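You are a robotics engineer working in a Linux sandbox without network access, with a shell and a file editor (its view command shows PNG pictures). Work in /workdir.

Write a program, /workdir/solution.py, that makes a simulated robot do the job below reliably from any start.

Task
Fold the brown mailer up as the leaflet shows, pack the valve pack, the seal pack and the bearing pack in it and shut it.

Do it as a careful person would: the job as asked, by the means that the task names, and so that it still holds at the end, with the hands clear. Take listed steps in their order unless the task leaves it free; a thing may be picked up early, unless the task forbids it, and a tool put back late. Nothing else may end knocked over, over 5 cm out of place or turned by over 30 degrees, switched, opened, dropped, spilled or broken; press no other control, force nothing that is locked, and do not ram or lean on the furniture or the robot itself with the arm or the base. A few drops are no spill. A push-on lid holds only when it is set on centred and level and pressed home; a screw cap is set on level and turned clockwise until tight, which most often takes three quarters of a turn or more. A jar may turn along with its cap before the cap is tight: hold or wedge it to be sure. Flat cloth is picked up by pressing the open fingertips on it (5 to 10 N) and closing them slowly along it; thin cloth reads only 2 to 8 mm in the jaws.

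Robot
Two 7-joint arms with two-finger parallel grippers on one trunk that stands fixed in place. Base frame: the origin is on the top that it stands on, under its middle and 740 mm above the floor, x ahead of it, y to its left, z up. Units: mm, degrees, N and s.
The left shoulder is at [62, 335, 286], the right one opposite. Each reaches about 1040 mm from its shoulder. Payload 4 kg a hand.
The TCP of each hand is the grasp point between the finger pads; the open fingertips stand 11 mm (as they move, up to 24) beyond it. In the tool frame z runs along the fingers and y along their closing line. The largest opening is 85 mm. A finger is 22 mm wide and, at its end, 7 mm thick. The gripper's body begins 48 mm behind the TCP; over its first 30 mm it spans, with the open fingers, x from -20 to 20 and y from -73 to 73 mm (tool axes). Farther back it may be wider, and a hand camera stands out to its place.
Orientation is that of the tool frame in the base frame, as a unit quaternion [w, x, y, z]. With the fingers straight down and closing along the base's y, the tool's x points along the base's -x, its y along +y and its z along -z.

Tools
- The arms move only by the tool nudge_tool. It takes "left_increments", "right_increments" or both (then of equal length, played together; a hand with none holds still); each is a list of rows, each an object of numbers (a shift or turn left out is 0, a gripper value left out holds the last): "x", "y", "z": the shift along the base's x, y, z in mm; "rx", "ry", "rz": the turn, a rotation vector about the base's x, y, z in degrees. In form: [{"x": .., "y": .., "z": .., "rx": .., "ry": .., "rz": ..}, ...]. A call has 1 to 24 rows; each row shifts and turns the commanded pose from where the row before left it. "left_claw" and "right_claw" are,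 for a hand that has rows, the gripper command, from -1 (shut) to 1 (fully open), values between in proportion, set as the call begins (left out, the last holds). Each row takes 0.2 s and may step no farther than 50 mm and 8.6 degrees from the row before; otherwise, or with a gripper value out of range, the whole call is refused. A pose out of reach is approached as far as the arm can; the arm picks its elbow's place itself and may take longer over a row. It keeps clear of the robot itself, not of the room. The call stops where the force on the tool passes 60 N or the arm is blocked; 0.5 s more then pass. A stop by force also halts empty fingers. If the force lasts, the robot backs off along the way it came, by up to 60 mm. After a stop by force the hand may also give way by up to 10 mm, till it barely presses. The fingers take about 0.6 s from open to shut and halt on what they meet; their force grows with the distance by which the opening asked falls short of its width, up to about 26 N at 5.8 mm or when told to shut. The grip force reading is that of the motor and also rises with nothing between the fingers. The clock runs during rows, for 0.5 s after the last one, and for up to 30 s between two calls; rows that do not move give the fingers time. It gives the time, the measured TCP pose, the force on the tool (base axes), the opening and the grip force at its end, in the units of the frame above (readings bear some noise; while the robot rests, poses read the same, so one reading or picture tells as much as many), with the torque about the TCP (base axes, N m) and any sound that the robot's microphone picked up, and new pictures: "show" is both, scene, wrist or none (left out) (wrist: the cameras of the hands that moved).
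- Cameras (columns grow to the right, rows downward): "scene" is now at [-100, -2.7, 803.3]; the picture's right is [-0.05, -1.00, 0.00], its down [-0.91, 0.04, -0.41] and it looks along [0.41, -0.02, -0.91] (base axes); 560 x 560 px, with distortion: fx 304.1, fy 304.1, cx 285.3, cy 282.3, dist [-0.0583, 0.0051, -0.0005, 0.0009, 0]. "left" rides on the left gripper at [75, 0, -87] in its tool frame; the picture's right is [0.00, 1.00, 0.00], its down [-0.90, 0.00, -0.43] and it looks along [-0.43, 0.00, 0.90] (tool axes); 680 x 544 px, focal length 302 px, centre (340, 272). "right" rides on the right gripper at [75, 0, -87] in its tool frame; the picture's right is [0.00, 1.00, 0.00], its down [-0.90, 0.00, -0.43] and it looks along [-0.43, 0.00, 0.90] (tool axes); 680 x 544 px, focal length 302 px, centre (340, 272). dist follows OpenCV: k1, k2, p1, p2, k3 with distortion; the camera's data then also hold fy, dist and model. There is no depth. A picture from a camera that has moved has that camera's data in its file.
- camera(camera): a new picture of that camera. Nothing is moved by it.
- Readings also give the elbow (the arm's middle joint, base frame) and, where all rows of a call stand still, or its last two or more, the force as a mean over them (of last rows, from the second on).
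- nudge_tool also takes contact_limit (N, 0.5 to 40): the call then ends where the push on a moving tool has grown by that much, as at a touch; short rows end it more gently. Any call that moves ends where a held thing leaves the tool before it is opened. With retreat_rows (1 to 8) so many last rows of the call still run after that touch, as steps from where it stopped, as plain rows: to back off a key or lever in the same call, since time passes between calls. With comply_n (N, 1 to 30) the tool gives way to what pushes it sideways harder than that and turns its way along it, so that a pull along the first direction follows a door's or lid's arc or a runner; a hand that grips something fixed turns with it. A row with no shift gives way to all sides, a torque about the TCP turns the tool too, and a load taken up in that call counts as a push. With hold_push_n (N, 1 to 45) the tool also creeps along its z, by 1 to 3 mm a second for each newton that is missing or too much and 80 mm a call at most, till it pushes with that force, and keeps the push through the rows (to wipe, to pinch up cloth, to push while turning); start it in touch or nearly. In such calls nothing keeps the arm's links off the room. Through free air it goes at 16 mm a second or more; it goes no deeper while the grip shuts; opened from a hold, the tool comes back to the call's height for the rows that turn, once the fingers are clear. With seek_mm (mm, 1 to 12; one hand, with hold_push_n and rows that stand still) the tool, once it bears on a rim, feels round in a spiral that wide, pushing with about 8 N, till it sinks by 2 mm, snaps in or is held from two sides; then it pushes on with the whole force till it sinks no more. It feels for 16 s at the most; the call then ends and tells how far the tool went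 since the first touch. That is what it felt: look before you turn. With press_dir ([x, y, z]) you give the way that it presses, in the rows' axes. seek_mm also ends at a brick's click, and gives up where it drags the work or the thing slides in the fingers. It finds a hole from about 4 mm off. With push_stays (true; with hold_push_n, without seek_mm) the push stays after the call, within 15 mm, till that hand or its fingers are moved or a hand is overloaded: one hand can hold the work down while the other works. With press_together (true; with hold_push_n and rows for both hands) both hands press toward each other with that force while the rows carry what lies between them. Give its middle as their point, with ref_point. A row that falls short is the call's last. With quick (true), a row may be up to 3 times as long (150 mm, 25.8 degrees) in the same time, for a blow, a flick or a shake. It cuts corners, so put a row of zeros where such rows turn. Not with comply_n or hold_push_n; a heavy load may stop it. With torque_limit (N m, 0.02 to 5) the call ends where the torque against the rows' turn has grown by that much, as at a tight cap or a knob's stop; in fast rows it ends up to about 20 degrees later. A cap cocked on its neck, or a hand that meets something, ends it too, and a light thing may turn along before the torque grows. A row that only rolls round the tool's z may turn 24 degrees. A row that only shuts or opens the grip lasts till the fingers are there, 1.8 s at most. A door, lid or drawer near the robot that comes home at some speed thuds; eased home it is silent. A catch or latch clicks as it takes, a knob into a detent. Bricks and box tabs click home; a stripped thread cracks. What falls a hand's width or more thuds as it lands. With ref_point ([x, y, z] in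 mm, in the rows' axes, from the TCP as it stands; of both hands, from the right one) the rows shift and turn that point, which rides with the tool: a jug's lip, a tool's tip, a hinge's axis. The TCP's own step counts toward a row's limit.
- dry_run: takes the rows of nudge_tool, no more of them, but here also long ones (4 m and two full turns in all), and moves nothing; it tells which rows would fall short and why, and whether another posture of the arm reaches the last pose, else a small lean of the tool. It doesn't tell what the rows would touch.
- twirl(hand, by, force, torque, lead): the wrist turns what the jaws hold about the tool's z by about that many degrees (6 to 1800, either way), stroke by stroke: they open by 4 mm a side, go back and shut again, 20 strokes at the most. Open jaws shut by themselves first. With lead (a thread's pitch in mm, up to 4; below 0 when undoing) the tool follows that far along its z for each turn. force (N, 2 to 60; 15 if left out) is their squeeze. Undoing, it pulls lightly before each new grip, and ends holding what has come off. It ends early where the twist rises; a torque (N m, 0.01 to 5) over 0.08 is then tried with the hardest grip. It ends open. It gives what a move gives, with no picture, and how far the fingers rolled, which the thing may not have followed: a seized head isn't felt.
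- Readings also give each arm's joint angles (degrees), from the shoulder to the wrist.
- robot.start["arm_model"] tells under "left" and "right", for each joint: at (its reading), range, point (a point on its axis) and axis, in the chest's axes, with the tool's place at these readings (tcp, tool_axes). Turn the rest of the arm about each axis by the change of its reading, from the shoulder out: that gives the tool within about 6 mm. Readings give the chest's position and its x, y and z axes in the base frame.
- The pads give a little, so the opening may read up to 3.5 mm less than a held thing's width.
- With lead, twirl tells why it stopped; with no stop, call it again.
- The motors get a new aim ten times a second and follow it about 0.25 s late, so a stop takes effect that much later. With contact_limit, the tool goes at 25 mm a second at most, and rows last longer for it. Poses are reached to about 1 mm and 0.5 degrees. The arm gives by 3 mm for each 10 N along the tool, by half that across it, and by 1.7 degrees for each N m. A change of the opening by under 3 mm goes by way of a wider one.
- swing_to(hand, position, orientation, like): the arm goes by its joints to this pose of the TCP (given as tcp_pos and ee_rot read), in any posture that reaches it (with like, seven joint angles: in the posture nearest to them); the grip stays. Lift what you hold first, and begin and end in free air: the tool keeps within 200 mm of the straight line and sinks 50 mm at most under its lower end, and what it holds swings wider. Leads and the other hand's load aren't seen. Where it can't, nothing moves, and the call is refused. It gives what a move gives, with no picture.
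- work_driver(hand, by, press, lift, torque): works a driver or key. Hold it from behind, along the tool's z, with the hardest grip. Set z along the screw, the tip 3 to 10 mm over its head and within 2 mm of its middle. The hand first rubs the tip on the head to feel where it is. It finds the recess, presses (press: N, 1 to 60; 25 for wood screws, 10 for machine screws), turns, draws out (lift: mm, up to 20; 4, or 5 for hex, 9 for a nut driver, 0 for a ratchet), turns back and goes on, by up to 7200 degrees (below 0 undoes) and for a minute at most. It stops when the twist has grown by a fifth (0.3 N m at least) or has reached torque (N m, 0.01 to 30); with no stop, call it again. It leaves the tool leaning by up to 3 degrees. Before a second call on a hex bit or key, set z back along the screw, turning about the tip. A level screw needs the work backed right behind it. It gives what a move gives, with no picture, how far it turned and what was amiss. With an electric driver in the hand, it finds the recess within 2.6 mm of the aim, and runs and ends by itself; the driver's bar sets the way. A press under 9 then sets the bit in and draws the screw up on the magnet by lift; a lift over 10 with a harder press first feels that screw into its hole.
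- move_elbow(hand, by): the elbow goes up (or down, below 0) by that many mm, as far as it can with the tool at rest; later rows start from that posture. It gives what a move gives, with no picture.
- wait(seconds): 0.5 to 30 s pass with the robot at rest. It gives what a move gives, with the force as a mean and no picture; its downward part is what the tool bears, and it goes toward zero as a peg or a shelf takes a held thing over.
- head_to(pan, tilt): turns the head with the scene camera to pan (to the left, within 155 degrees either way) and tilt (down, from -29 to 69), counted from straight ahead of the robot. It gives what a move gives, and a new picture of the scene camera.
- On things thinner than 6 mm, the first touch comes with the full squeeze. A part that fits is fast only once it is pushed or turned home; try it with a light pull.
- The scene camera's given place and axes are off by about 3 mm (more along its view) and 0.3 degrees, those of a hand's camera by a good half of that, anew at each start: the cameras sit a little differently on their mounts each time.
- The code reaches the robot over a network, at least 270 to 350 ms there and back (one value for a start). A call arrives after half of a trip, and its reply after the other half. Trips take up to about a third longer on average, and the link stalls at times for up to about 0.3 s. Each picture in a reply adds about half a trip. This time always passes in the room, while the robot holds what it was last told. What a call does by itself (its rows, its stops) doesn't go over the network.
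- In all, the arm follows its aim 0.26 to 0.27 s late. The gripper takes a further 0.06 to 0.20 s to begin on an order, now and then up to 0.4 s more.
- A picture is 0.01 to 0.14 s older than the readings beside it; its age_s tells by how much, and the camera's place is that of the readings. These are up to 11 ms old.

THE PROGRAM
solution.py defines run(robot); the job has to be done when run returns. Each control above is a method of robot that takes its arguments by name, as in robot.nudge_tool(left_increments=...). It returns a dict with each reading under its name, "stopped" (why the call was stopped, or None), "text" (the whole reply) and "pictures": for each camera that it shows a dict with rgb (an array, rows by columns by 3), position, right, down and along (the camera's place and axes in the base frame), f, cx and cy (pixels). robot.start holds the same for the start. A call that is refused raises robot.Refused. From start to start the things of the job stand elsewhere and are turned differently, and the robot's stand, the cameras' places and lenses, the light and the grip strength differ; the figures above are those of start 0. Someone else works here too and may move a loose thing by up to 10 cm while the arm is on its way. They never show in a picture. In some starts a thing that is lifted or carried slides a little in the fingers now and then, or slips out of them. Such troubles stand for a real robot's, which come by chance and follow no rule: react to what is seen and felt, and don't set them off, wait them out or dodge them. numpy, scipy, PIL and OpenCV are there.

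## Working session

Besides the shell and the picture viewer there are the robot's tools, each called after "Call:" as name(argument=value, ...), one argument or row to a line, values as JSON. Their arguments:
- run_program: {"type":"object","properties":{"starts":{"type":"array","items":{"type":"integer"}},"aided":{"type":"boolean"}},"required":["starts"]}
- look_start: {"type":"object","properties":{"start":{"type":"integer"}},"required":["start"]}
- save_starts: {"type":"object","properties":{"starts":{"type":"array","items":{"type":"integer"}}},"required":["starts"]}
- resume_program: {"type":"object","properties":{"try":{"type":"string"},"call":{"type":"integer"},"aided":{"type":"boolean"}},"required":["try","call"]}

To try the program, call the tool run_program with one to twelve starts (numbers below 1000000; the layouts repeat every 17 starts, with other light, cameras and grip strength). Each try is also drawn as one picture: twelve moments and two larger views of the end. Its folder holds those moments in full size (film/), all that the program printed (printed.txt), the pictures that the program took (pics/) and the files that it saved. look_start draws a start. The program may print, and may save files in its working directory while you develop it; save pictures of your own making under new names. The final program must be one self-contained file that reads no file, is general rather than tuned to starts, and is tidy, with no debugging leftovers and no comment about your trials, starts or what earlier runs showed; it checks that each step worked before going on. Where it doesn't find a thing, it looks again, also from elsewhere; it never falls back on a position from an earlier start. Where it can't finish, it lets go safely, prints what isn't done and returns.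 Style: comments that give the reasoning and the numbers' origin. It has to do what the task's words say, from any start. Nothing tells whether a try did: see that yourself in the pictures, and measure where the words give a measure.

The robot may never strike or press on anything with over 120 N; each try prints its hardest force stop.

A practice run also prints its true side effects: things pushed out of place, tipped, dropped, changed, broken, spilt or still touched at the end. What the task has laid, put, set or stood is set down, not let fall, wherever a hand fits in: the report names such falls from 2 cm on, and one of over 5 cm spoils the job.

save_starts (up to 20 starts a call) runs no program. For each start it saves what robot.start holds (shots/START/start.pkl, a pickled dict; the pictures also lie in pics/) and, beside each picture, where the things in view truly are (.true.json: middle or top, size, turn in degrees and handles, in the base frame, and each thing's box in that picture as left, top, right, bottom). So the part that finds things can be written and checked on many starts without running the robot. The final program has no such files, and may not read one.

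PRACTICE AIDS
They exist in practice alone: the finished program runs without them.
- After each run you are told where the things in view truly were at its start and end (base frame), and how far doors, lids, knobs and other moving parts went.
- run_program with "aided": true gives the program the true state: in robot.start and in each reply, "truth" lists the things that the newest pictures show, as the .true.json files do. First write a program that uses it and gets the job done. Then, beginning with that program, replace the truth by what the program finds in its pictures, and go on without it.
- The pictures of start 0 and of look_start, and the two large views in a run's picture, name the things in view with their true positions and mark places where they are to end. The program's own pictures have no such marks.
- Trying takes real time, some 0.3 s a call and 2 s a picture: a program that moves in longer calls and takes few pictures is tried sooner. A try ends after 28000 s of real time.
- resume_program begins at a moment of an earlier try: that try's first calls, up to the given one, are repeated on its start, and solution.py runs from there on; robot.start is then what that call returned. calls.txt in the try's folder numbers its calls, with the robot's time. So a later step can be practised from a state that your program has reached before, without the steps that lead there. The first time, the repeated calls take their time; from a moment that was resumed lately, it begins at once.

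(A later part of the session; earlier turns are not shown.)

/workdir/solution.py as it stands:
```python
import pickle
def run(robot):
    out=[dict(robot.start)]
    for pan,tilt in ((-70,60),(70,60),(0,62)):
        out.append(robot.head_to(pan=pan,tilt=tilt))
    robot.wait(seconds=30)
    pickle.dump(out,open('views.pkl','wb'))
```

```bash
cd /workdir; cat dev/job.py; cat dev/dbg.py; cat dev/mock.py; cat dev/lib.py
```

```text
# ----------------------------------------------------------------- the job

HOLD_N = 38
WRIST = 20


def twist(plan, hold):
    """Cost of pushing past the holding finger: the blank turns under it at about 0.9 N m."""
    if plan.push is None:
        return 0
    bite = (plan.poses[2][0] - plan.poses[0][0]) @ plan.push
    lever = np.cross(plan.poses[0][0] - hold.poses[-1][0], plan.push)[2]
    return (1.8 * bite * lever / 200) ** 2


def towed(box, goal):
    """States on the straight way to the goal's place."""
    a, b = (np.array([m.x, m.y, m.yaw]) for m in (box, goal))
    n = int(max(1, np.ceil(np.hypot(*(b - a)[:2]) / 25), np.ceil(abs(b - a)[2] / 5)))
    return [box.moved(*(a + t * (b - a))) for t in np.linspace(0, 1, n + 1)]


def split(items, cuts):
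    return [items[a:b] for a, b in zip((0, *cuts), (*cuts, None))]


class Job:
    def __init__(self, robot):
        self.robot, self.rig = robot, Rig(robot)
        self.box, self.hold = None, None

    def cloud(self):
        return self.box.to_base(self.box.points())

    def ranked(self, hand, plans, paths):
        """(score, room, plan, balls) of the plans that this arm can follow, best first."""
        if not plans:
            return []
        rig, arm = self.rig, self.rig.arms[hand]
        places, axes = map(np.array, zip(*map(stack, paths)))
        room, balls = rig.survey(hand, (places, axes), plans[0].opening)
        room = np.minimum(room.min(1), 30)
        way = np.abs(arm.joints((places[:, 0], axes[:, 0])) - arm.joints(rig.aim[hand])).max(1)
        score = room - [plan.cost for plan in plans] - way / 40
        return [(score[k], room[k], plans[k], balls[k]) for k in np.argsort(-score) if room[k] > 0]

    def pairings(self, plans, holding, box, part=slice(None)):
        """(score, hand, plan, hold) for the ways in which one arm works while the other holds, best first."""
        found = []
        for hand in HANDS:
            works = self.ranked(hand, plans, [[box.place(p) for p in plan.poses] for plan in plans])
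            rests = self.ranked(OTHER[hand], holding, [[box.place(plan.poses[-1])] for plan in holding])
            if not rests:
                continue
            still = np.array([rest[3][0] for rest in rests])
            for score, room, plan, balls in works[:12]:
                apart = ball_gap(still, balls[part][::-2])
                # Crossed wrists can trap each other between the card and the post.
                crossed = (still[:, WRIST, 1] - balls[part][:, WRIST, 1].mean()) * (1 if hand == "left" else -1)
                total = [score + rest[0] - 30 + min(g - 25, 0) + 12 * self.holds_so(OTHER[hand], rest[2])
                         - twist(plan, rest[2]) - max(c + 30, 0) / 6
                         if g > 2 else -np.inf for rest, g, c in zip(rests, apart, crossed)]
                k = int(np.argmax(total))
                if np.isfinite(total[k]):
                    found.append((total[k], hand, plan, rests[k][2]))
        return sorted(found, key=lambda item: -item[0])

    def holds_so(self, hand, hold):
        return hand in self.rig.pressing and max(gap(self.hold.poses[-1], hold.poses[-1])) < 0.5

    def begin(self, plans, holding):
        """Bring one hand to the start of the best plan and hold the mailer down with the other."""
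        rig, box = self.rig, self.box
        for _, hand, plan, hold in self.pairings(plans, holding, box)[:8]:
            first = plan.poses[0] if plan.push is None else shifted(plan.poses[0], 12 * W - 7 * plan.push)
            goals, helper = {hand: box.place(first)}, OTHER[hand]
            if not self.holds_so(helper, hold):
                goals[helper] = box.place(hold.poses[0])
            for h in rig.gripping & set(goals):
                self.let_go(h)
            grip = {hand: plan.opening, helper: hold.opening}
            moves = rig.route(goals, self.cloud(), grip)
            if moves is not None:
                break
        else:
            raise Trouble("the arms find no way to work together")
        self.trace('begin', _, hand, plan, hold)
        rig.follow(moves, grip)
        if helper in goals:
            for pose, jaws in zip(hold.poses[1:], hold.jaws[1:]):
                rig.move(helper, [box.place(pose)], grip=jaws, step=15)
            if hold.jaws[-1] < hold.jaws[0] == GRIP_JAWS:
                rig.gripping.add(helper)
            rig.press(helper, hold.newtons); self.trace('peek', helper)
            self.hold = hold
        return hand, plan

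    def prise(self, hand, plan):
        """Feel for the edge 1 mm over the table, where no friction is felt; the rest of the plan moves with it."""
        rig, box = self.rig, self.box
        touch, push = box.place(plan.poses[0]), box.axes @ plan.push
        rig.move(hand, [shifted(touch, -6 * push)])
        rig.aim[hand] = rig.pose(hand)
        if not rig.move(hand, [shifted(touch, -5 * push), shifted(touch, 6 * push)], contact_limit=3, step=2):
            raise Trouble("no edge was felt")
        late = (rig.pose(hand)[0] - touch[0]) @ push
        self.trace('edge', late)
        path = [shifted(box.place(pose), late * push) for pose in plan.poses[1:]]
        rig.move(hand, path[:1] + path[:3])
        self.trace('bite', rig.force(hand) @ box.axes)
        return path[2:]

    def prise_up(self, panel, holding):
        hand, plan = self.begin(prisings(self.box, panel), holding)
        path = self.prise(hand, plan)
        self.rig.move(hand, path[:-1]); self.trace('peek', hand)
        self.rig.move(hand, path[-1:])
        self.box = self.box.folded(bent(panel, 58))

    def lift_front(self):
        self.prise_up("front", holds([self.box.folded({"front": 100})], [(u, v) for v in (35, 52) for u in (30, -30, 70, -70)]))

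    def take(self, hand, plan):
        path = [self.box.place(p) for p in plan.poses]
        self.rig.move(hand, path[1:2])
        self.rig.move(hand, path[1:2], grip=0)
        self.trace('peek', hand)
        self.rig.gripping.add(hand)
        return path[1:]

    def let_go(self, hand):
        self.rig.gripping.discard(hand)
        at = self.rig.pose(hand)
        self.rig.move(hand, [at] * 2 + [drawn(at, 45)], grip=GRIP_JAWS)

    def raise_walls(self, roomy, near):
        """With the front wall in hand: to the roomy place, floor tipped over the held lid and laid back, to the near place."""
        rig, box = self.rig, self.box
        there = [box] + [m.folded({"front": 80}) for m in towed(box, roomy)]
        tipping = [roomy.folded({"floor": a, "back": a, "front": 80 - a * 0.84}) for a in range(10, 101, 10)]
        back = [roomy.folded({"floor": a, "back": max(a, 76), "front": 80 - a * 0.84}) for a in (100, 107, 114, 121, 128, 135, 141, 130, 120, 105, 90, 76, 62, 48, 36, 24, 12, 0)]
        home = towed(back[-1], near)
        over = [home[-1].folded({"front": a}) for a in (88, 96, 104, 112, 96, 78, 60)]
        plans = grips(there + tipping + back + home + over, "front")
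        cuts = np.cumsum([len(x) for x in (there, tipping, back, home)])
        holding = holds(tipping[-3:], [(u, v) for v in (115, 150) for u in (45, -45, 80, -80)])
        holding = [h._replace(poses=[box.local(roomy.place(p)) for p in h.poses]) for h in holding]
        for _, hand, plan, hold in self.pairings(plans, holding, box, slice(cuts[0], cuts[1] + 1))[:8]:
            moves = rig.route({hand: box.place(plan.poses[0]), OTHER[hand]: rig.parked(OTHER[hand])}, self.cloud(), {hand: plan.opening})
            if moves is not None:
                break
        else:
            raise Trouble("no arm can move the mailer")
        self.trace('begin', _, hand, plan, hold)
        helper, rest = OTHER[hand], shifted(box.place(hold.poses[-1]), -W)
        rig.follow(moves, {hand: plan.opening, helper: 0})
        there, up, down, home, over = (list(part) for part in split(self.take(hand, plan), cuts))
        rig.move(hand, [shifted(p, W) for p in there[1:]] + there[-1:], step=25); self.trace('peek', hand)
        self.box = roomy.folded({"front": 80})
        rig.follow(rig.route({helper: shifted(rest, 12 * W)}, self.cloud(), {helper: 0}), {helper: 0})
        rig.move(helper, [shifted(rest, W)])
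        rig.press(helper, 20)
        rig.move(hand, up + [shifted(down[0], -3.5 * W)], rest=2); self.trace('peek', hand)
        sink = 3.5 + np.clip((14 - rig.force(hand)[2]) / 3.3, -2, 3)
        down[:4] = [shifted(p, -sink * share * W) for p, share in zip(down, (1, 1, 0.8, 0.5))]
        rig.move(hand, down[:1]); self.trace('peek', hand)
        self.box = tipping[-1]
        rig.follow(rig.route({helper: rig.parked(helper)}, self.cloud(), {helper: 0}), {helper: 0}); self.trace('peek', hand)
        rig.move(hand, down[1:4]); self.trace('peek', hand)
        if not MOCK and SEEN['back'] < 100: raise Trouble('slid')
        rig.move(hand, down[4:7], rest=18); self.trace('peek', hand)
        rig.move(hand, down[7:11]); self.trace('peek', hand)
        rig.move(hand, down[11:]); self.trace('peek', hand)
        rig.move(hand, [shifted(p, W) for p in home] + over[:-3], step=25, rest=8); self.trace('peek', hand)
        rig.move(hand, over[-3:])
        self.let_go(hand); self.trace('peek', hand)
        self.box = near.folded({"front": 58, "back": 76})

    def overfold(self):
        rig, box = self.rig, self.box
        hand, plan = self.begin(wall_pushes(box), holds([box.folded({"front": 141})], [(u, v) for v in (15, 30) for u in (45, -45, 75, -75)]))
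        path = [box.place(p) for p in plan.poses]
        rig.move(hand, path[1:-4], rest=12); self.trace('peek', hand)
        rig.move(hand, path[-4:])
        self.box = box.folded({"front": 80})

    def side_holds(self, s, states):
        return holds(states, [(-45 * s, -10), (0, -10), (-70 * s, -10), (-45 * s, 20)])

    def fold_ear(self, name, s):
        rig, box = self.rig, self.box
        hand, plan = self.begin(ear_sweeps(box, name, s), self.side_holds(s, [box.folded({(name, s): a}) for a in (120, 150)]))
        path = [box.place(p) for p in plan.poses]
        rig.move(hand, path[1:-3], rest=3); self.trace('peek', hand)
        rig.move(hand, path[-3:])
        self.box = box.folded({(name, s): 80})

    def lift_outer(self, s):
        rig, panel = self.rig, ("inner", s)
        holding = self.side_holds(s, [self.box.folded(side_folds(s, 90, 135))])
        self.prise_up(panel, holding)
        box = self.box
        states = [box] + [box.folded(side_folds(s, a, 58 - max(a - 50, 0) / 2)) for a in (*range(8, 97, 8), 80, 65, 50)]
        hand, plan = self.begin(grips(states, panel), holding)
        path = self.take(hand, plan)
        rig.move(hand, path[1:7]); self.trace('peek', hand)
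        rig.move(hand, path[7:-3], rest=3); self.trace('peek', hand)
        rig.move(hand, path[-3:])
        self.let_go(hand); self.trace('peek', hand)
        self.box = box.folded(side_folds(s, 50, 50))

    def roll(self, s):
        rig, box = self.rig, self.box
        first = box.folds["top", -s] < 60
        holding = ear_holds(box, -s) if first else self.side_holds(s, [box.folded(side_folds(s, 90, a)) for a in (90, 135)])
        hand, plan = self.begin(rolls(box.folded({"back": 92}), s), holding)
        self.trace('peek', OTHER[hand])
        path = [box.place(p) for p in plan.poses]
        rig.move(hand, path[1:7], step=20)
        rig.move(hand, path[7:12])
        for pose, jaws in zip(path[12:], (*ROLL_JAWS[1:-1], 0)):
            rig.move(hand, [pose] * 2, grip=jaws)
        self.trace('peek', hand)
        clicks = 0
        for jaws in (0, 6, 9.5, 0, 6, 9.5):
            rig.move(hand, [rig.aim[hand]], grip=jaws, rest=6, hold_push_n=45, press_dir=[0, 0, -1]); self.trace('peek', hand)
            clicks += rig.reply["text"].count("click") + 2 * MOCK
            if clicks >= 2:
                break
        else:
            raise Trouble("no click")
        at = rig.pose(hand)
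        rig.move(hand, [shifted(at, 4 * W)] * 2 + [shifted(at, 80 * W - 12 * box.axes[:, 1])], grip=25)
        self.box = box.folded({"front": 90, "back": 90, "lid": 5, ("front ear", s): 90, ("back ear", s): 90} | side_folds(s, 90, 180))

    def fold_wing(self, s):
        rig, box = self.rig, self.box
        hand, plan = self.begin(wing_sweeps(box, s), tuck_holds(box))
        path = [box.place(p) for p in plan.poses]
        rig.move(hand, path[1:5]); self.trace('peek', hand)
        rig.move(hand, path[5:-3]); self.trace('peek', hand)
        rig.reply = self.robot.wait(seconds=8); self.trace('peek', hand)
        rig.move(hand, path[-3:]); self.trace('peek', hand)
        self.box = box.folded({("wing", s): 87})

    def fold_tuck(self):
        rig, box = self.rig, self.box
        states = [box] + [box.folded({"tuck": a, "lid": -b}) for a, b in zip((*range(10, 111, 10), 90, 70, 55), (*np.linspace(2, 22, 11), 18, 14, 10))]
        hand, plan = self.begin(grips(states, "tuck", (0, 20, -20, 40, -40, 55, -55)), rim_holds())
        path = self.take(hand, plan)
        rig.move(hand, path[1:-3], rest=3); self.trace('peek', hand)
        rig.move(hand, path[-3:])
        self.let_go(hand); self.trace('peek', hand)
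        self.box = states[-1]

    def shut(self, bend):
        rig, box = self.rig, self.box
        hand, plan = self.begin(shuttings(box, bend), rim_holds())
        box = self.locate()
        path = [box.place(p) for p in plan.poses]
        rig.move(hand, path[:7], step=15); self.trace('peek', hand)
        if not MOCK and SEEN['lid'] < 30: raise Trouble('lid')
        rig.move(hand, path[7:10], step=15); self.trace('peek', hand); self.trace('side', hand)
        if rig.move(hand, path[10:12], contact_limit=8) and not MOCK:
            self.trace('peek', hand)
            rig.move(hand, path[9:5:-1] + [shifted(path[5], 50 * W)], step=15)
            return False
        self.trace('peek', hand); self.trace('side', hand)
        rig.move(hand, path[12:14], step=15); self.trace('peek', hand)
        rig.move(hand, path[14:], step=15); self.trace('peek', hand)
        rig.move(hand, path[-1:], rest=10, hold_push_n=12, press_dir=[0, 0, -1]); self.trace('peek', hand); self.trace('side', hand)
        rig.move(hand, [shifted(rig.pose(hand), 50 * W)], step=10); self.trace('peek', hand)
        self.box = box.folded({"lid": 90, "tuck": 90})
        return True

    def pack(self, name, x, y, yaw):
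        rig, box = self.rig, self.box
        (length, width, height), u, tilt = PACKS[name]
        wide, options = width + 24, []
        for hand, way, back in itertools.product(HANDS, (1, -1), (0, 15, 30)):
            grasp = put((0, 0, height - 9 + PAD_X * sin(back) / 2), lean(0, -back, -V), reach(width) * W)
            spin = turn(W, yaw - 90 * way)
            take = (spin @ grasp[0] + (x, y, 0), spin @ grasp[1])
            tip = turn(V, tilt)
            edge = np.array([np.sign(tilt) * width / 2, 0, 0])
            down = box.place((tip @ (grasp[0] - edge) + edge + (u, -3, CARD), tip @ grasp[1]))
            paths = [[shifted(take, 70 * W), take], [shifted(down, 85 * W), down]]
            room = min(rig.survey(hand, stack(path), wide)[0].min() for path in paths)
            far = np.abs(rig.arms[hand].joints(take) - rig.arms[hand].joints(down)).max()
            options.append((min(room, 30) - back / 3 - far / 20, room, hand, paths))
        for _, room, hand, ((over, take), (above, down)) in sorted(options, key=lambda o: -o[0]):
            moves = rig.route({hand: over, OTHER[hand]: rig.parked(OTHER[hand])}, self.cloud(), {hand: wide})
            print(name, hand, round(room), hand_gap(box.local(down), width + 10, box.points(without=["floor"])).round(1), moves is not None)
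            if moves: break
        rig.follow(moves, {hand: wide})
        rig.move(hand, [take], step=30)
        rig.move(hand, [take] * 2, grip=0); self.trace('peek', hand)
        rig.move(hand, [over])
        rig.follow(rig.route({hand: above}, self.cloud(), {}), {})
        rig.move(hand, [shifted(down, 6 * W)], step=30); self.trace('peek', hand)
        rig.aim[hand] = rig.pose(hand)
        rig.move(hand, [shifted(down, -4 * W)], step=2, contact_limit=3); self.trace('peek', hand)
        rig.move(hand, [rig.aim[hand]] * 2 + [shifted(drawn(rig.aim[hand], 25), 60 * W)], grip=width + 10); self.trace('peek', hand)

# ---- development helpers (not part of the final program)
from PIL import Image
import pickle
np.set_printoptions(precision=1,suppress=True,linewidth=200)
MOCK=globals().get('MOCK',False)
NAMES={'front wall':'front','back wall':'back','lid':'lid','tuck flap':'tuck'}
for _s,_n in ((1,'right'),(-1,'left')):
    for _a,_b in (('front ear','front ear'),('back ear','back ear'),('outer wall','outer'),('wall top','top'),('inner wall','inner'),('lid wing','wing')): NAMES[f'{_n} {_a}']=(_b,_s)
def short(n): return n if isinstance(n,str) else ''.join(w[0] for w in n[0].split())+'+-'[n[1]<0]
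SEEN={}
def true_mailer(reply,old=None,show=True):
    T={t['name'].replace('brown mailer ',''):t for t in reply.get('truth') or []}
    folds={NAMES[n]:t['now'] for n,t in T.items() if n in NAMES}
    m=T.get('brown mailer'); now=dict(folds)
    if m: now|=dict(X=m['centre'][0],Y=m['centre'][1],yaw=m['yaw'],tilt=m['tilt'])
    now|={n[0]+k:t['centre'][i] for n,t in T.items() if n.endswith('pack') for i,k in enumerate('xyz')}
    ch={n:a for n,a in now.items() if abs(a-SEEN.get(n,0))>.9}; SEEN.update(ch)
    if show and not MOCK: print('   T',' '.join(f'{short(n)}={a:.0f}' for n,a in sorted(ch.items(),key=lambda t:short(t[0]))))
    if MOCK and old is not None: return old
    if m is None: return old.folded(folds)
    return Mailer(*m['centre'][:2],m['yaw'],(old.folds if old else {})|folds)
def peek(job,camera='scene'):
    return true_mailer(job.robot.camera(camera=camera),job.box)
def tilt_of(p):
    a=p[1]; c=a[:,0]; return f"lean({np.degrees(np.arctan2(-a[0,2],-a[2,2])):.0f},{np.degrees(np.arcsin(-a[1,2])):.0f},{'+-'[int(c[np.abs(c[:2]).argmax()]<0)]}{'uv'[np.abs(c[:2]).argmax()]})@{(p[0]+a@END).round()}"
def trace(job,what,*a):
    rig,m=job.rig,job.box
    if what in('begin','drag'): print(f"{what} t={rig.reply['time_s']:.0f} {a[0]:.0f}",a[1],tilt_of(a[2].poses[0]),*(['hold',tilt_of(a[3].poses[-1])] if len(a)>3 else []))
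    elif MOCK: pass
    elif what=='side': print('  side',end=''); peek(job,a[0]); print('  other',job.rig.force(OTHER[a[0]]),end=''); peek(job,OTHER[a[0]])
    elif what=='peek':
        h=a[0]; extra=[l[:90] for l in rig.reply['text'].split('\n') if any(w in l for w in ('sound','hear','click','reach','itself','crack'))]+[str(rig.reply['stopped'])[:70]]*bool(rig.reply['stopped'])
        print(' ',m.from_base(rig.point(h,(0,0,reach(rig.opening[h])))).round(),'F',rig.force(h)@m.axes,'w',rig.width(h),*extra,end=''); peek(job)
    else: print(' ',what,*[np.round(x,1) if not isinstance(x,str) else x for x in a])
Job.trace=trace
def stuck(job):
    rig,box=job.rig,job.box
    for h in HANDS:
        o=rig.survey(OTHER[h],stack([rig.aim[OTHER[h]]]),0)[1]
        print('WHY',h,tilt_of((box.from_base(rig.aim[h][0]),box.axes.T@rig.aim[h][1])),rig.margins(h,stack([rig.aim[h]]),rig.opening[h],o,job.cloud()),'can leave',rig.free_path(h,rig.aim[h],rig.parked(h),o,job.cloud(),rig.opening[h]) is not None)
_begin=Job.begin
def begin_why(job,plans,holding,*a,**k):
    try: return _begin(job,plans,holding,*a,**k)
    except Trouble as e:
        box=job.box; f=job.pairings(plans,holding,box)
        print('WHY',e,'plans',len(plans),'holds',len(holding),'ranked',{h:(len(job.ranked(h,plans,[[box.place(p) for p in q.poses] for q in plans])),len(job.ranked(h,holding,[[box.place(q.poses[-1])] for q in holding]))) for h in HANDS},'pairs',len(f))
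        stuck(job)
        for x in f[:3]: print('WHY',round(x[0]),x[1],tilt_of(x[2].poses[0]),tilt_of(x[3].poses[-1]))
        raise
Job.begin=begin_why

def keep(robot):
    if not MOCK: pickle.dump(dict(robot.start),open('start.pkl','wb'))

def locate(job):
    b=peek(job); job.box=job.box.moved(b.x,b.y,b.yaw); return job.box
Job.locate=locate
# offline stand-in for the robot: kinematics only
import os, pickle, json, numpy as np
from scipy.spatial.transform import Rotation
class Mock:
    class Refused(Exception): pass
    def __init__(s,n,ns):
        s.ns=ns; s.start=pickle.load(open(f'/workdir/shots/{n}/start.pkl','rb')); s.t=0; s.calls=0; s.pics=0
        T={}
        if os.environ.get('FROM'): s.start=pickle.load(open(os.environ['FROM'],'rb'))
        else:
         for c in ('scene','left','right'):
            for t in json.load(open(f'/workdir/shots/{n}/pics/000_{c}.true.json'))['things']: T[t['name']]=t
         s.start['truth']=list(T.values())
        s.arms={h:ns['Arm'](s.start,h) for h in ('left','right')}
        s.P={}; s.w={'left':85,'right':85}
        for h in s.arms:
            w,x,y,z=s.start[h+'_ee_rot']; s.P[h]=(np.array(s.start[h+'_tcp_pos']),Rotation.from_quat([x,y,z,w]).as_matrix())
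    def reply(s,stopped=None):
        r=dict(s.start); r['stopped']=stopped; r['text']=''; r['time_s']=s.t; s.calls+=1
        for h,(p,R) in s.P.items():
            x,y,z,w=Rotation.from_matrix(R).as_quat(); r[h+'_tcp_pos']=list(p); r[h+'_ee_rot']=[w,x,y,z]; r[h+'_gripper_width']=s.w[h]
            j=s.arms[h].joints(s.P[h])
            r[h+'_joint angles']=list(j)
        return r
    def nudge_tool(s,**k):
        n=0; worst={}
        for h in s.P:
            if h+'_claw' in k: s.w[h]=(k[h+'_claw']+1)*42.5
            n=max(n,len(k.get(h+'_increments',[])))
        assert 1<=n<=24
        stop=None
        if 'contact_limit' in k and getattr(s,'touch',True): n=max(1,int(n*.7)); stop='touch'
        for i in range(n):
            B={}
            for h in s.P:
                if h+'_increments' in k:
                    r=k[h+'_increments'][i]; d=np.array([r.get(a,0) for a in ('x','y','z','rx','ry','rz')])
                    assert np.linalg.norm(d[:3])<=50 and np.linalg.norm(d[3:])<=8.6
                    s.P[h]=(s.P[h][0]+d[:3],Rotation.from_rotvec(d[3:],degrees=True).as_matrix()@s.P[h][1])
                j=s.arms[h].joints(s.P[h])
                sl=s.arms[h].slack(j)
                if sl<2: worst[h]=min(worst.get(h,(99,)),(round(sl),str(j.round())))
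                B[h]=s.arms[h].balls(s.P[h],j,s.w[h])
                g=(s.ns['post_gap'](B[h][6:,:3])-B[h][6:,3]).min()
                if g<3: worst[h+' post']=min(worst.get(h+' post',(99,)),(round(g),))
            if len(B)==2:
                g=s.ns['ball_gap'](*B.values())
                if g<3: worst['arms']=min(worst.get('arms',(99,)),(round(g),))
        s.t+=n*.2+.9
        if worst: print('!! MOCK call',s.calls,worst)
        return s.reply(stop)
    def swing_to(s,hand,position,orientation,like=None):
        w,x,y,z=orientation; s.P[hand]=(np.array(position),Rotation.from_quat([x,y,z,w]).as_matrix()); s.t+=5; return s.reply()
    def wait(s,seconds): s.t+=seconds; return s.reply()
    def head_to(s,pan,tilt): s.t+=1.5; s.pics+=1; return s.reply()
    def camera(s,camera): s.t+=.4; s.pics+=1; return s.reply()
if __name__=='__main__':
    import sys,time
    for n in sys.argv[1:]:
        ns={'MOCK':True}; exec(compile(open('/workdir/solution.py').read(),'solution.py','exec'),ns)
        m=Mock(int(n),ns); t=time.time(); ns['run'](m); print('start',n,'sim',round(m.t),'calls',m.calls,'pics',m.pics,'cpu',round(time.time()-t,1))
import sys,json,pickle,time,glob,os
os.chdir('/workdir')
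for f in os.environ.get('PARTS','core rig plans see').split(): exec(compile(open(f'dev/{f}.py').read(),f,'exec'))
from PIL import Image
np.set_printoptions(precision=2,suppress=True,linewidth=200)
class Rb: pass
def load(n):
    r=Rb(); r.start=pickle.load(open(f'shots/{n}/start.pkl','rb')); T={}
    for c in ('scene','left','right'):
        for t in json.load(open(f'shots/{n}/pics/000_{c}.true.json'))['things']: T[t['name']]=t
    m=T['brown mailer']; return r,T,Mailer(*m['centre'][:2],m['yaw'])
def sheet(ims,cols,w,name='pics/m.png'):
    h=int(w*ims[0].shape[0]/ims[0].shape[1]); S=Image.new('RGB',(w*cols,h*-(-len(ims)//cols)))
    for i,im in enumerate(ims): S.paste(Image.fromarray(im).resize((w,h)),((i%cols)*w,(i//cols)*h))
    S.save(name)
```

```bash
cd /workdir; cat dev/see.py
```

```text
# ------------------------------------------------------------------ seeing

CAMERA_NAMES = ("scene", *HANDS)
ROUND = np.array([unit(p) for p in itertools.product((-1, 0, 1), repeat=3) if any(p)])


def disc(radius):
    return cv2.getStructuringElement(cv2.MORPH_ELLIPSE, (2 * radius + 1,) * 2)


def opened(mask, radius):
    return cv2.morphologyEx(mask.astype(np.uint8), cv2.MORPH_OPEN, disc(radius))


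def grown(mask, radius):
    return cv2.dilate(mask.astype(np.uint8), disc(radius)) > 0


def robot_parts(rig, camera):
    """The robot as convex sets of points, a little too big, without the parts behind this camera."""
    links = [((-50, 0, 0), (15, 0, 90), 62), ((0, 0, 100), (-160, 0, 750), 33)]
    parts = []
    for hand in HANDS:
        joints = rig.joint_places(hand)
        chain = [joints[0] * (1, 1, 0), *joints[1:]]
        links += list(zip(chain, chain[1:], (62, 72, 68, 66, 56, 54)))[:4 if hand == camera else 6]
        corners = hand_corners(rig.pose(hand), float(round(rig.width(hand))), 2.5).reshape(-1, 8, 3)
        parts += [corners[0], *corners[7 if hand == camera else 1:]]
    return parts + [np.vstack([a + r * ROUND, b + r * ROUND]) for a, b, r in links]


class View:
    """A picture without lens distortion, and what its pixels show by their colour."""

    def __init__(self, camera, picture, parts, mount, level):
        self.camera, self.rgb = camera, picture["rgb"]
        self.focal = np.array([picture["f"], picture.get("fy", picture["f"])])
        self.centre = np.array([picture["cx"], picture["cy"]]) - 0.5
        self.given = np.array(picture["position"], float), np.column_stack([picture[k] for k in ("right", "down", "along")])
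        self.remount(mount)
        if "dist" in picture:
            lens = np.vstack([np.column_stack([np.diag(self.focal), self.centre]), W])
            self.rgb = cv2.undistort(self.rgb, lens, np.array(picture["dist"], float))
        red, green, blue = np.moveaxis(cv2.GaussianBlur(self.rgb.astype(np.float32), (0, 0), 0.8), -1, 0)
        # Shares of the whole light stay the same in the arms' shadows. In warmth the
        # card reads 0.15 to 0.28, by the camera's cast (level), and white 0.2 less.
        self.light = red + green + blue + 20
        self.warm, self.green, self.blue = ((3 * c + 20 - self.light) / self.light for c in (red, green, blue))
        self.yellow = (self.blue < -0.34) & (self.green > 0.11) & (red > green)
        self.table = (self.green > 0.075) & (green > red + 3) & (green > blue + 3) & ~self.yellow
        self.robot = self.drawn([cv2.convexHull(self.project(p).astype(np.float32))
                                 for p in parts if (self.local(p)[:, 2] > 15).any()]) > 0
        self.classify(level)

    def classify(self, level):
        self.level = level
        self.card = (self.warm > level - 0.1) & ~self.yellow
        # The table tints the robot a little, so only strong colours count as seen past it.
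        past = (self.card | self.yellow | self.table & (self.green > 0.11) | (self.blue > 0.25)) & (self.light > 150)
        self.hidden = grown(opened(self.robot & ~past, 1), 3)

    def remount(self, mount):
        """Correct the camera's given place by a shift (mm) and a turn (degrees) in its own axes."""
        place, axes = self.given
        self.place, self.axes = place + axes @ mount[:3], axes @ Rotation.from_rotvec(mount[3:], degrees=True).as_matrix()

    def local(self, points):
        return (points - self.place) @ self.axes

    def project(self, points):
        local = self.local(points)
        return local[..., :2] / np.maximum(local[..., 2:], 8) * self.focal + self.centre

    def drawn(self, polygons):
        mask = np.zeros(self.rgb.shape[:2], np.uint8)
        for polygon in polygons:
            cv2.fillPoly(mask, [(np.clip(polygon, -8000, 8000) * 8).round().astype(np.int32)], 1, shift=3)
        return mask

    def sample(self, image, pixels, outside=0):
        pixels = pixels.astype(np.float32)
        return cv2.remap(image.astype(np.float32), pixels[..., 0], pixels[..., 1], cv2.INTER_LINEAR, borderValue=outside)

    def silhouette(self, box):
        return self.drawn([self.project(face) for face in box.faces()])

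    def agreement(self, box):
        """How much card, and how much else, shows inside the mailer's outline, in square mm."""
        inside = (self.silhouette(box) > 0) & ~self.hidden
        card = np.count_nonzero(inside & self.card)
        scale = max(np.linalg.norm(box.origin - self.place), 250) / self.focal[0]
        return np.array([card, np.count_nonzero(inside) - card]) * scale ** 2

    def edges(self, box, mm):
        """Where the card's edge shows within so many mm of the mailer's outline.

        For each point of the outline that it is found at: the point, its
        panel, the way that moves it outward in the picture, and how far out
        the edge lies (mm)."""
        points, along, normal, panel = box.rims()
        local = self.local(points)
        scale = np.maximum(local[:, 2], 1) / self.focal[0]
        across = (self.project(points + along) - self.project(points)) @ [[0, -1], [1, 0]]
        across /= np.linalg.norm(across, axis=1, keepdims=True) + 1e-9
        points, normal, panel, local, scale = (np.concatenate([a, a]) for a in (points, normal, panel, local, scale))
        across = np.concatenate([across, -across])
        way = np.column_stack([across, -(across * local[:, :2]).sum(1) / np.maximum(local[:, 2], 1)]) @ self.axes.T
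        points = points + HINGE_W * normal * np.sign((normal * way).sum(1, keepdims=True))
        pixels = self.project(points)
        covered = self.sample(self.silhouette(box), pixels[:, None] + across[:, None] * [[-3], [2.2], [4], [7]], 1) > 0.3
        keep = covered[:, 0] & ~covered[:, 1:].any(1) & (local[:, 2] > 50)
        points, panel, way, scale, pixels, across = (a[keep] for a in (points, panel, way, scale, pixels, across))
        if not keep.any():
            return points, panel, way, scale, scale
        steps = np.arange(-44, 45)
        line = pixels[:, None] + across[:, None] * steps[:, None]
        warm, hidden = self.sample(self.warm, line), self.sample(self.hidden, line, 1)
        inner, outer = (sum(np.roll(warm, s * k, 1) for k in (2, 3)) / 2 for s in (1, -1))
        found = ((inner > self.level - 0.1) & (outer < self.level - 0.11) & (inner - outer > 0.08)
                 & (sum(np.roll(hidden, k, 1) for k in (-3, 0, 3)) < 0.1)
                 & (abs(steps) <= np.clip(mm / scale, 2, 40)[:, None]))
        rise = np.roll(warm, 1, 1) - np.roll(warm, -1, 1)
        found &= (rise >= np.roll(rise, 1, 1)) & (rise >= np.roll(rise, -1, 1))
        best = np.argmin(np.where(found, abs(steps), 99), 1)
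        # Blur mixes the colours in proportion, so the card's share summed across the edge places it within a pixel.
        near = np.take_along_axis(self.sample(self.warm * self.light, line), np.clip(best[:, None] + np.arange(-3, 4), 0, 88), 1)
        share = np.clip((near - near[:, -1:]) / np.maximum(near[:, :1] - near[:, -1:], 1), 0, 1)
        out = (steps[best] + share.sum(1) - 3.5) * scale
        return tuple(a[found.any(1)] for a in (points, panel, way, out, scale))


# How far off the cameras' given places and axes are (mm, degrees), as the robot's maker states.
MOUNT_SPREAD = np.array([(2.5, 2.5, 4, 0.25, 0.25, 0.25)] + [(1.4, 1.4, 2, 0.14, 0.14, 0.14)] * 2).ravel()


def agreement(views, box):
    return sum(view.agreement(box) for view in views) @ (1, -1)


def climbed(views, box, steps):
    """The place near the mailer's where its outline takes in most card."""
    best = agreement(views, box)
    for step in steps:
        for _ in range(6):
            moves = [box.moved(*(np.array([box.x, box.y, box.yaw]) + s * step * way)) for way in (U, V, W / 3) for s in (1, -1)]
            scores = [agreement(views, move) for move in moves]
            if max(scores) <= best:
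                break
            best, box = max(scores), moves[np.argmax(scores)]
    return box


def swept(views, box, name):
    """The fold at which a panel best covers the card in view; where the views cannot tell, the expected one."""
    angles = box.folds[name] + np.arange(-120, 61, 8)
    angles = angles[(angles > -25) & (angles < 135)]
    scores = [agreement(views, box.folded({name: a})) - 10 * abs(a - box.folds[name]) for a in angles]
    return box.folded({name: angles[np.argmax(scores)]})


class Eyes:
    """Takes pictures, fits the mailer's outline to them, and learns from that how the cameras sit."""

    def __init__(self, rig):
        self.rig = rig
        self.mounts, self.doubt = np.zeros(18), np.diag(MOUNT_SPREAD ** 2)
        self.levels = dict.fromkeys(CAMERA_NAMES, 0.2)

    def mount(self, camera, mounts):
        return mounts.reshape(3, 6)[CAMERA_NAMES.index(camera)]

    def view(self, camera, picture=None):
        picture = picture or self.rig.picture(camera)
        return View(camera, picture, robot_parts(self.rig, camera), self.mount(camera, self.mounts), self.levels[camera])

    def learn_colours(self, views, box):
        for camera in CAMERA_NAMES:
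            own = [view for view in views if view.camera == camera]
            warmth = np.concatenate([view.warm[(view.silhouette(box) > 0) & ~view.hidden] for view in own])
            if len(warmth) > 2000:
                self.levels[camera] = float(np.median(warmth))
            for view in own:
                view.classify(self.levels[camera])

    def fit(self, views, guess, loose, far):
        """The mailer that best fits the card's edges, with the cameras' mounts that go with it.

        loose tells for folds by how many degrees they may be off; far does so
        for the place, in mm. Gauss-Newton steps, each on the edges that lie
        nearest to the last outline, within an ever narrower band."""
        prior = block_diag(np.diag(np.array([far, far, far / 2.5, *loose.values()]) ** -2.0), np.linalg.inv(self.doubt))
        moves = np.array([[name in line_of(panel) for name in loose] for panel in PANELS]).reshape(len(PANELS), -1)
        change, box = np.zeros(len(prior)), guess
        for band in np.geomspace(1.6 * max(far, min(1.2 * max(loose.values(), default=0), 14)), 2.5, 9):
            stiffness, pull, fitting = prior.copy(), -prior @ change, 0
            for view in views:
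                view.remount(self.mount(view.camera, self.mounts + change[-18:]))
                points, panel, way, out, scale = view.edges(box, band)
                turning = lambda axis, about: np.radians((np.cross(axis, points - about) * way).sum(1))
                columns = [way[:, 0], way[:, 1], turning(W, box.origin)]
                columns += [turning(*box.crease(name)) * moves[panel, k] for k, name in enumerate(loose)]
                for camera in CAMERA_NAMES:
                    own = -1.0 * (camera == view.camera)
                    columns += [own * way @ a for a in view.axes.T] + [own * turning(a, view.place) for a in view.axes.T]
                slopes = np.column_stack(columns)
                # An edge is good to half a pixel and the outline to 0.7 mm; neighbours err alike, so count one in five.
                noise = np.hypot(0.7, scale / 2)
                weights = 0.2 / noise ** 2 / (1 + (out / np.maximum(band / 3, noise)) ** 2)
                stiffness += slopes.T @ (slopes * weights[:, None])
                pull += slopes.T @ (out * weights)
                fitting += np.count_nonzero(abs(out) < 1.5 * noise)
            change += np.linalg.solve(stiffness, pull)
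            box = guess.moved(guess.x + change[0], guess.y + change[1], guess.yaw + change[2]).folded(
                {name: guess.folds[name] + angle for name, angle in zip(loose, change[3:])})
        doubt = np.linalg.inv(stiffness)
        card, other = sum(view.agreement(box) for view in views)
        return Fit(box, dict(zip(("x", "y", "yaw", *loose), np.sqrt(np.diag(doubt)))), fitting, other / max(card + other, 1),
                   self.mounts + change[-18:], doubt[-18:, -18:])

    def adopt(self, fit):
        """Keep the mounts of a good fit. Fits share their errors, so some doubt always stays."""
        self.mounts, self.doubt = fit.mounts, fit.doubt + np.diag((0.06 * MOUNT_SPREAD) ** 2)


# spread: what is left open of the place and of each fold; edges: how many points
# of the outline lie on an edge; stray: the share of the outline that shows no card.
Fit = collections.namedtuple("Fit", "box spread edges stray mounts doubt")


# ---------------------------------------------------------------- the room
# Maps look straight down on the table, in cells of 4 mm; rows run along x.

CELL = 4.0
MAP_FROM = np.array([-900.0, -1300.0])
MAP = MAP_FROM + CELL * np.moveaxis(np.mgrid[:550, :650], 0, -1)


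def mapped(views, what, height=0.0):
    """For each cell, in how many views it shows what(view)."""
    points = np.dstack([MAP, np.full(MAP.shape[:2], height)])
    return sum(view.sample(what(view), view.project(points)) for view in views)


def cells(points):
    """Points of the base frame as (column, row) of the maps."""
    return ((np.asarray(points)[..., :2] - MAP_FROM) / CELL)[..., ::-1]


def read(image, points):
    """A map's values at points of the base frame."""
    index = np.clip(cells(points).round().astype(int), 0, np.array(image.shape[::-1]) - 1)
    return image[index[..., 1], index[..., 0]]


def painted(polygons):
    mask = np.zeros(MAP.shape[:2], np.uint8)
    for polygon in polygons:
        cv2.fillPoly(mask, [(cells(polygon) * 8).round().astype(np.int32)], 1, shift=3)
    return mask


def blobs(mask, least):
    """The places of the cells of each patch of at least so many square mm, the largest first."""
    _, labels, stats, _ = cv2.connectedComponentsWithStats(mask.astype(np.uint8))
    areas = stats[1:, cv2.CC_STAT_AREA] * CELL ** 2
    return [MAP[labels == k + 1] for k in np.argsort(-areas) if areas[k] >= least]


class Rectangle:
    """The least rectangle round points on the table; its first axis is the long one."""

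    def __init__(self, points):
        middle, size, angle = cv2.minAreaRect(np.asarray(points, np.float32))
        self.middle, self.half = np.array(middle), np.sort(size)[::-1] / 2
        self.yaw = angle + 90 * (size[1] > size[0])
        self.axes = turn(W, self.yaw)[:2, :2]

    def local(self, points):
        return (np.asarray(points)[..., :2] - self.middle) @ self.axes

    def inside(self, points):
        """How far inside the points lie."""
        return (self.half - abs(self.local(points))).min(-1)


def find_blank(views, table):
    """The flat blank's place to a few mm: where its outline takes in most card and least else."""
    votes = mapped(views, lambda view: np.where(view.hidden, 0, 2.0 * view.card - 1), CARD)
    votes = (np.clip(votes, -1, 1) * np.where(table.inside(MAP) > -60, 1, 0)).astype(np.float32)
    best, half = (0, None), 85
    for yaw in range(0, 360, 4):
        box = Mailer(*(MAP_FROM + half * CELL), yaw)
        shape = painted(box.faces())[:2 * half + 1, :2 * half + 1].astype(np.float32)
        _, score, _, (column, row) = cv2.minMaxLoc(cv2.matchTemplate(votes, shape, cv2.TM_CCORR))
        best = max(best, (score / shape.sum(), Mailer(*MAP[row + half, column + half], yaw)), key=lambda item: item[0])
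    return best[1] if best[0] > 0.3 else None


def find_table(views):
    green = blobs(opened(mapped(views, lambda view: view.table & ~view.robot) > 0.5, 4), 15000)
    return Rectangle(np.vstack(green)) if green else None


class Room:
    """The table, the leaflet that stands at its back and the walls that may stand round it."""

    def __init__(self, views, table, box):
        self.table = table
        other = mapped(views, lambda view: ~view.table & ~view.robot & (view.light > 200))
        other = other > mapped(views, lambda view: view.table & ~view.hidden) + 0.5
        other = opened(other & (table.inside(MAP) > 8) & ~grown(painted(box.faces()), 3), 7)
        # Glare can bleach the table too, but only the leaflet has brown drawings on it.
        brown = mapped(views, lambda view: view.card & ~view.robot) > 0.5
        patches = [patch for patch in blobs(other, 5000) if read(brown, patch).sum() * CELL ** 2 > 500]
        hulls = [cv2.convexHull(np.vstack(patches).astype(np.float32))[:, 0]] if patches else []
        self.to_leaflet = CELL * cv2.distanceTransform(1 - painted(hulls), cv2.DIST_L2, 5)
        across = table.local(hulls[0] if hulls else [2 * table.middle - box.origin[:2]])[:, 1]
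        self.back = np.sign(across.mean())
        self.foot = (self.back * across).min()

    def gap(self, points):
        """Distance to the leaflet, which leans back by 36 degrees and is 265 mm high, and to the walls.

        A wall is taken to stand at the table's back and 170 mm beyond each end;
        the front is where a person would stand."""
        along, across = np.moveaxis(self.table.local(points), -1, 0)
        across, z = across * self.back, points[..., 2]
        leaflet = np.maximum(read(self.to_leaflet, points) - 3, np.maximum(z * sin(36) - (across - self.foot) * cos(36), z - 270))
        return np.minimum(leaflet, np.minimum(self.table.half[1] + 20 - across, self.table.half[0] + 170 - abs(along)))


# --------------------------------------------------------------- the packs

PACK_SIZES = {"valve pack": (85, 40, 20), "seal pack": (60, 45, 17), "bearing pack": (75, 35, 17)}


class Pack(collections.namedtuple("Pack", "x y yaw size base")):
    """A pack as it lies: size is its length, width and height that way up, base the height that it lies on."""

    def corners(self, spare=0.0):
        middle = (self.x, self.y, self.base + self.size[2] / 2)
        return CORNERS * (np.divide(self.size, 2) + (spare, spare, 0)) @ turn(W, self.yaw).T + middle

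    def points(self):
        grid = np.stack(np.meshgrid(*(np.linspace(-a / 2, a / 2, 2 + int(a / 10)) for a in self.size)), -1).reshape(-1, 3)
        return grid @ turn(W, self.yaw).T + (self.x, self.y, self.base + self.size[2] / 2)


def likeness(view, name):
    """How much each pixel looks like this pack: its own colour counts fully, its white label less."""
    blue = (view.blue > 0.2) & ~view.table
    plain = ~(blue | view.yellow | view.card | view.table)
    if name == "bearing pack":
        # Its dark rim is so thin that from afar it only darkens the table's green.
        own = grown(plain, 2) & (view.light < 0.85 * cv2.blur(view.light, (21, 21)))
        plain = grown(plain, 1)
    else:
        own = blue if name == "valve pack" else view.yellow
    # Blurred into the label, yellow takes on the card's colour.
    plain |= view.card & grown(own, 3) & (name == "seal pack")
    return np.where(view.hidden, 0, np.where(own, 1, np.where(plain, 0.8, -1))).astype(np.float32), own


def fit_pack(views, name, seeds, base=0.0, tumbled=False):
    """The pack near one of the seeds whose outline takes in most of its colours, and how sure that is (0 to 1)."""
    looks = [(view, *likeness(view, name)) for view in views]

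    def sums(pack, spare=0.0):
        """Likeness, own colour and visible area inside the outline, summed over the views."""
        total = np.zeros(3)
        for view, like, own in looks:
            outline = view.project(pack.corners(spare))
            low, high = np.clip(np.int32([outline.min(0), outline.max(0) + 2]), 0, like.shape[::-1])
            if (high > low).all() and view.local(pack.corners())[:, 2].min() > 40:
                window = slice(low[1], high[1]), slice(low[0], high[0])
                mask = np.zeros(like[window].shape, np.uint8)
                cv2.fillConvexPoly(mask, cv2.convexHull(np.int32((outline - low) * 8)), 255, cv2.LINE_AA, 3)
                total += [(mask * image[window]).sum(dtype=float) for image in (like, own, ~view.hidden)]
        return total

    def climb(pack, steps):
        best = sums(pack)[0]
        for step in steps:
            for _ in range(8):
                moves = [pack._replace(**{key: getattr(pack, key) + s * step * (1 + (key == "yaw"))})
                         for key in ("x", "y", "yaw") for s in (1, -1)]
                scores = [sums(move)[0] for move in moves]
                if max(scores) <= best:
                    break
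                best, pack = max(scores), moves[np.argmax(scores)]
        return pack

    def sureness(pack):
        """Its colours must fill the outline and end there."""
        (like, own, seen), around = sums(pack), sums(pack, 7)
        ring = (around[0] - like) / max(around[2] - seen, 1)
        return (like / max(seen, 1) - (1 + ring) / 2) * min(8 * own / max(seen, 1), 1) * min(seen / (150 * 255), 1)

    length, width, height = PACK_SIZES[name]
    found = []
    for x, y in seeds:
        # A pack that has slipped from the hand may have come to lie on its side.
        for size, odds in (((length, width, height), 1), ((length, height, width), 0.85), ((width, height, length), 0.7))[:1 + 2 * tumbled]:
            tries = [Pack(x, y, yaw, size, base) for yaw in range(0, 180, 20)]
            if sums(tries[0], 15)[1] > 10 * 255:
                pack = climb(max(tries, key=lambda pack: sums(pack)[0]), (8, 4, 2))
                found.append((sureness(pack) * odds, pack))
    sure, pack = max(found, key=lambda item: item[0], default=(0, None))
    return (climb(pack, (1, 0.5)), sure) if sure > 0.3 else (None, sure)


def pack_seeds(views, free):
    """Middles of small patches on the free part of the table that are neither table nor card."""
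    seeds = []
    for view in views:
        other = mapped([view], lambda view: ~view.table & ~(view.card & ~grown(view.yellow, 3)) & ~view.hidden, 15) > 0.5
        for patch in blobs(opened(other & free, 1), 500):
            if len(patch) * CELL ** 2 < 12000 and all(np.linalg.norm(patch.mean(0) - seed) > 20 for seed in seeds):
                seeds.append(patch.mean(0))
    return seeds
```

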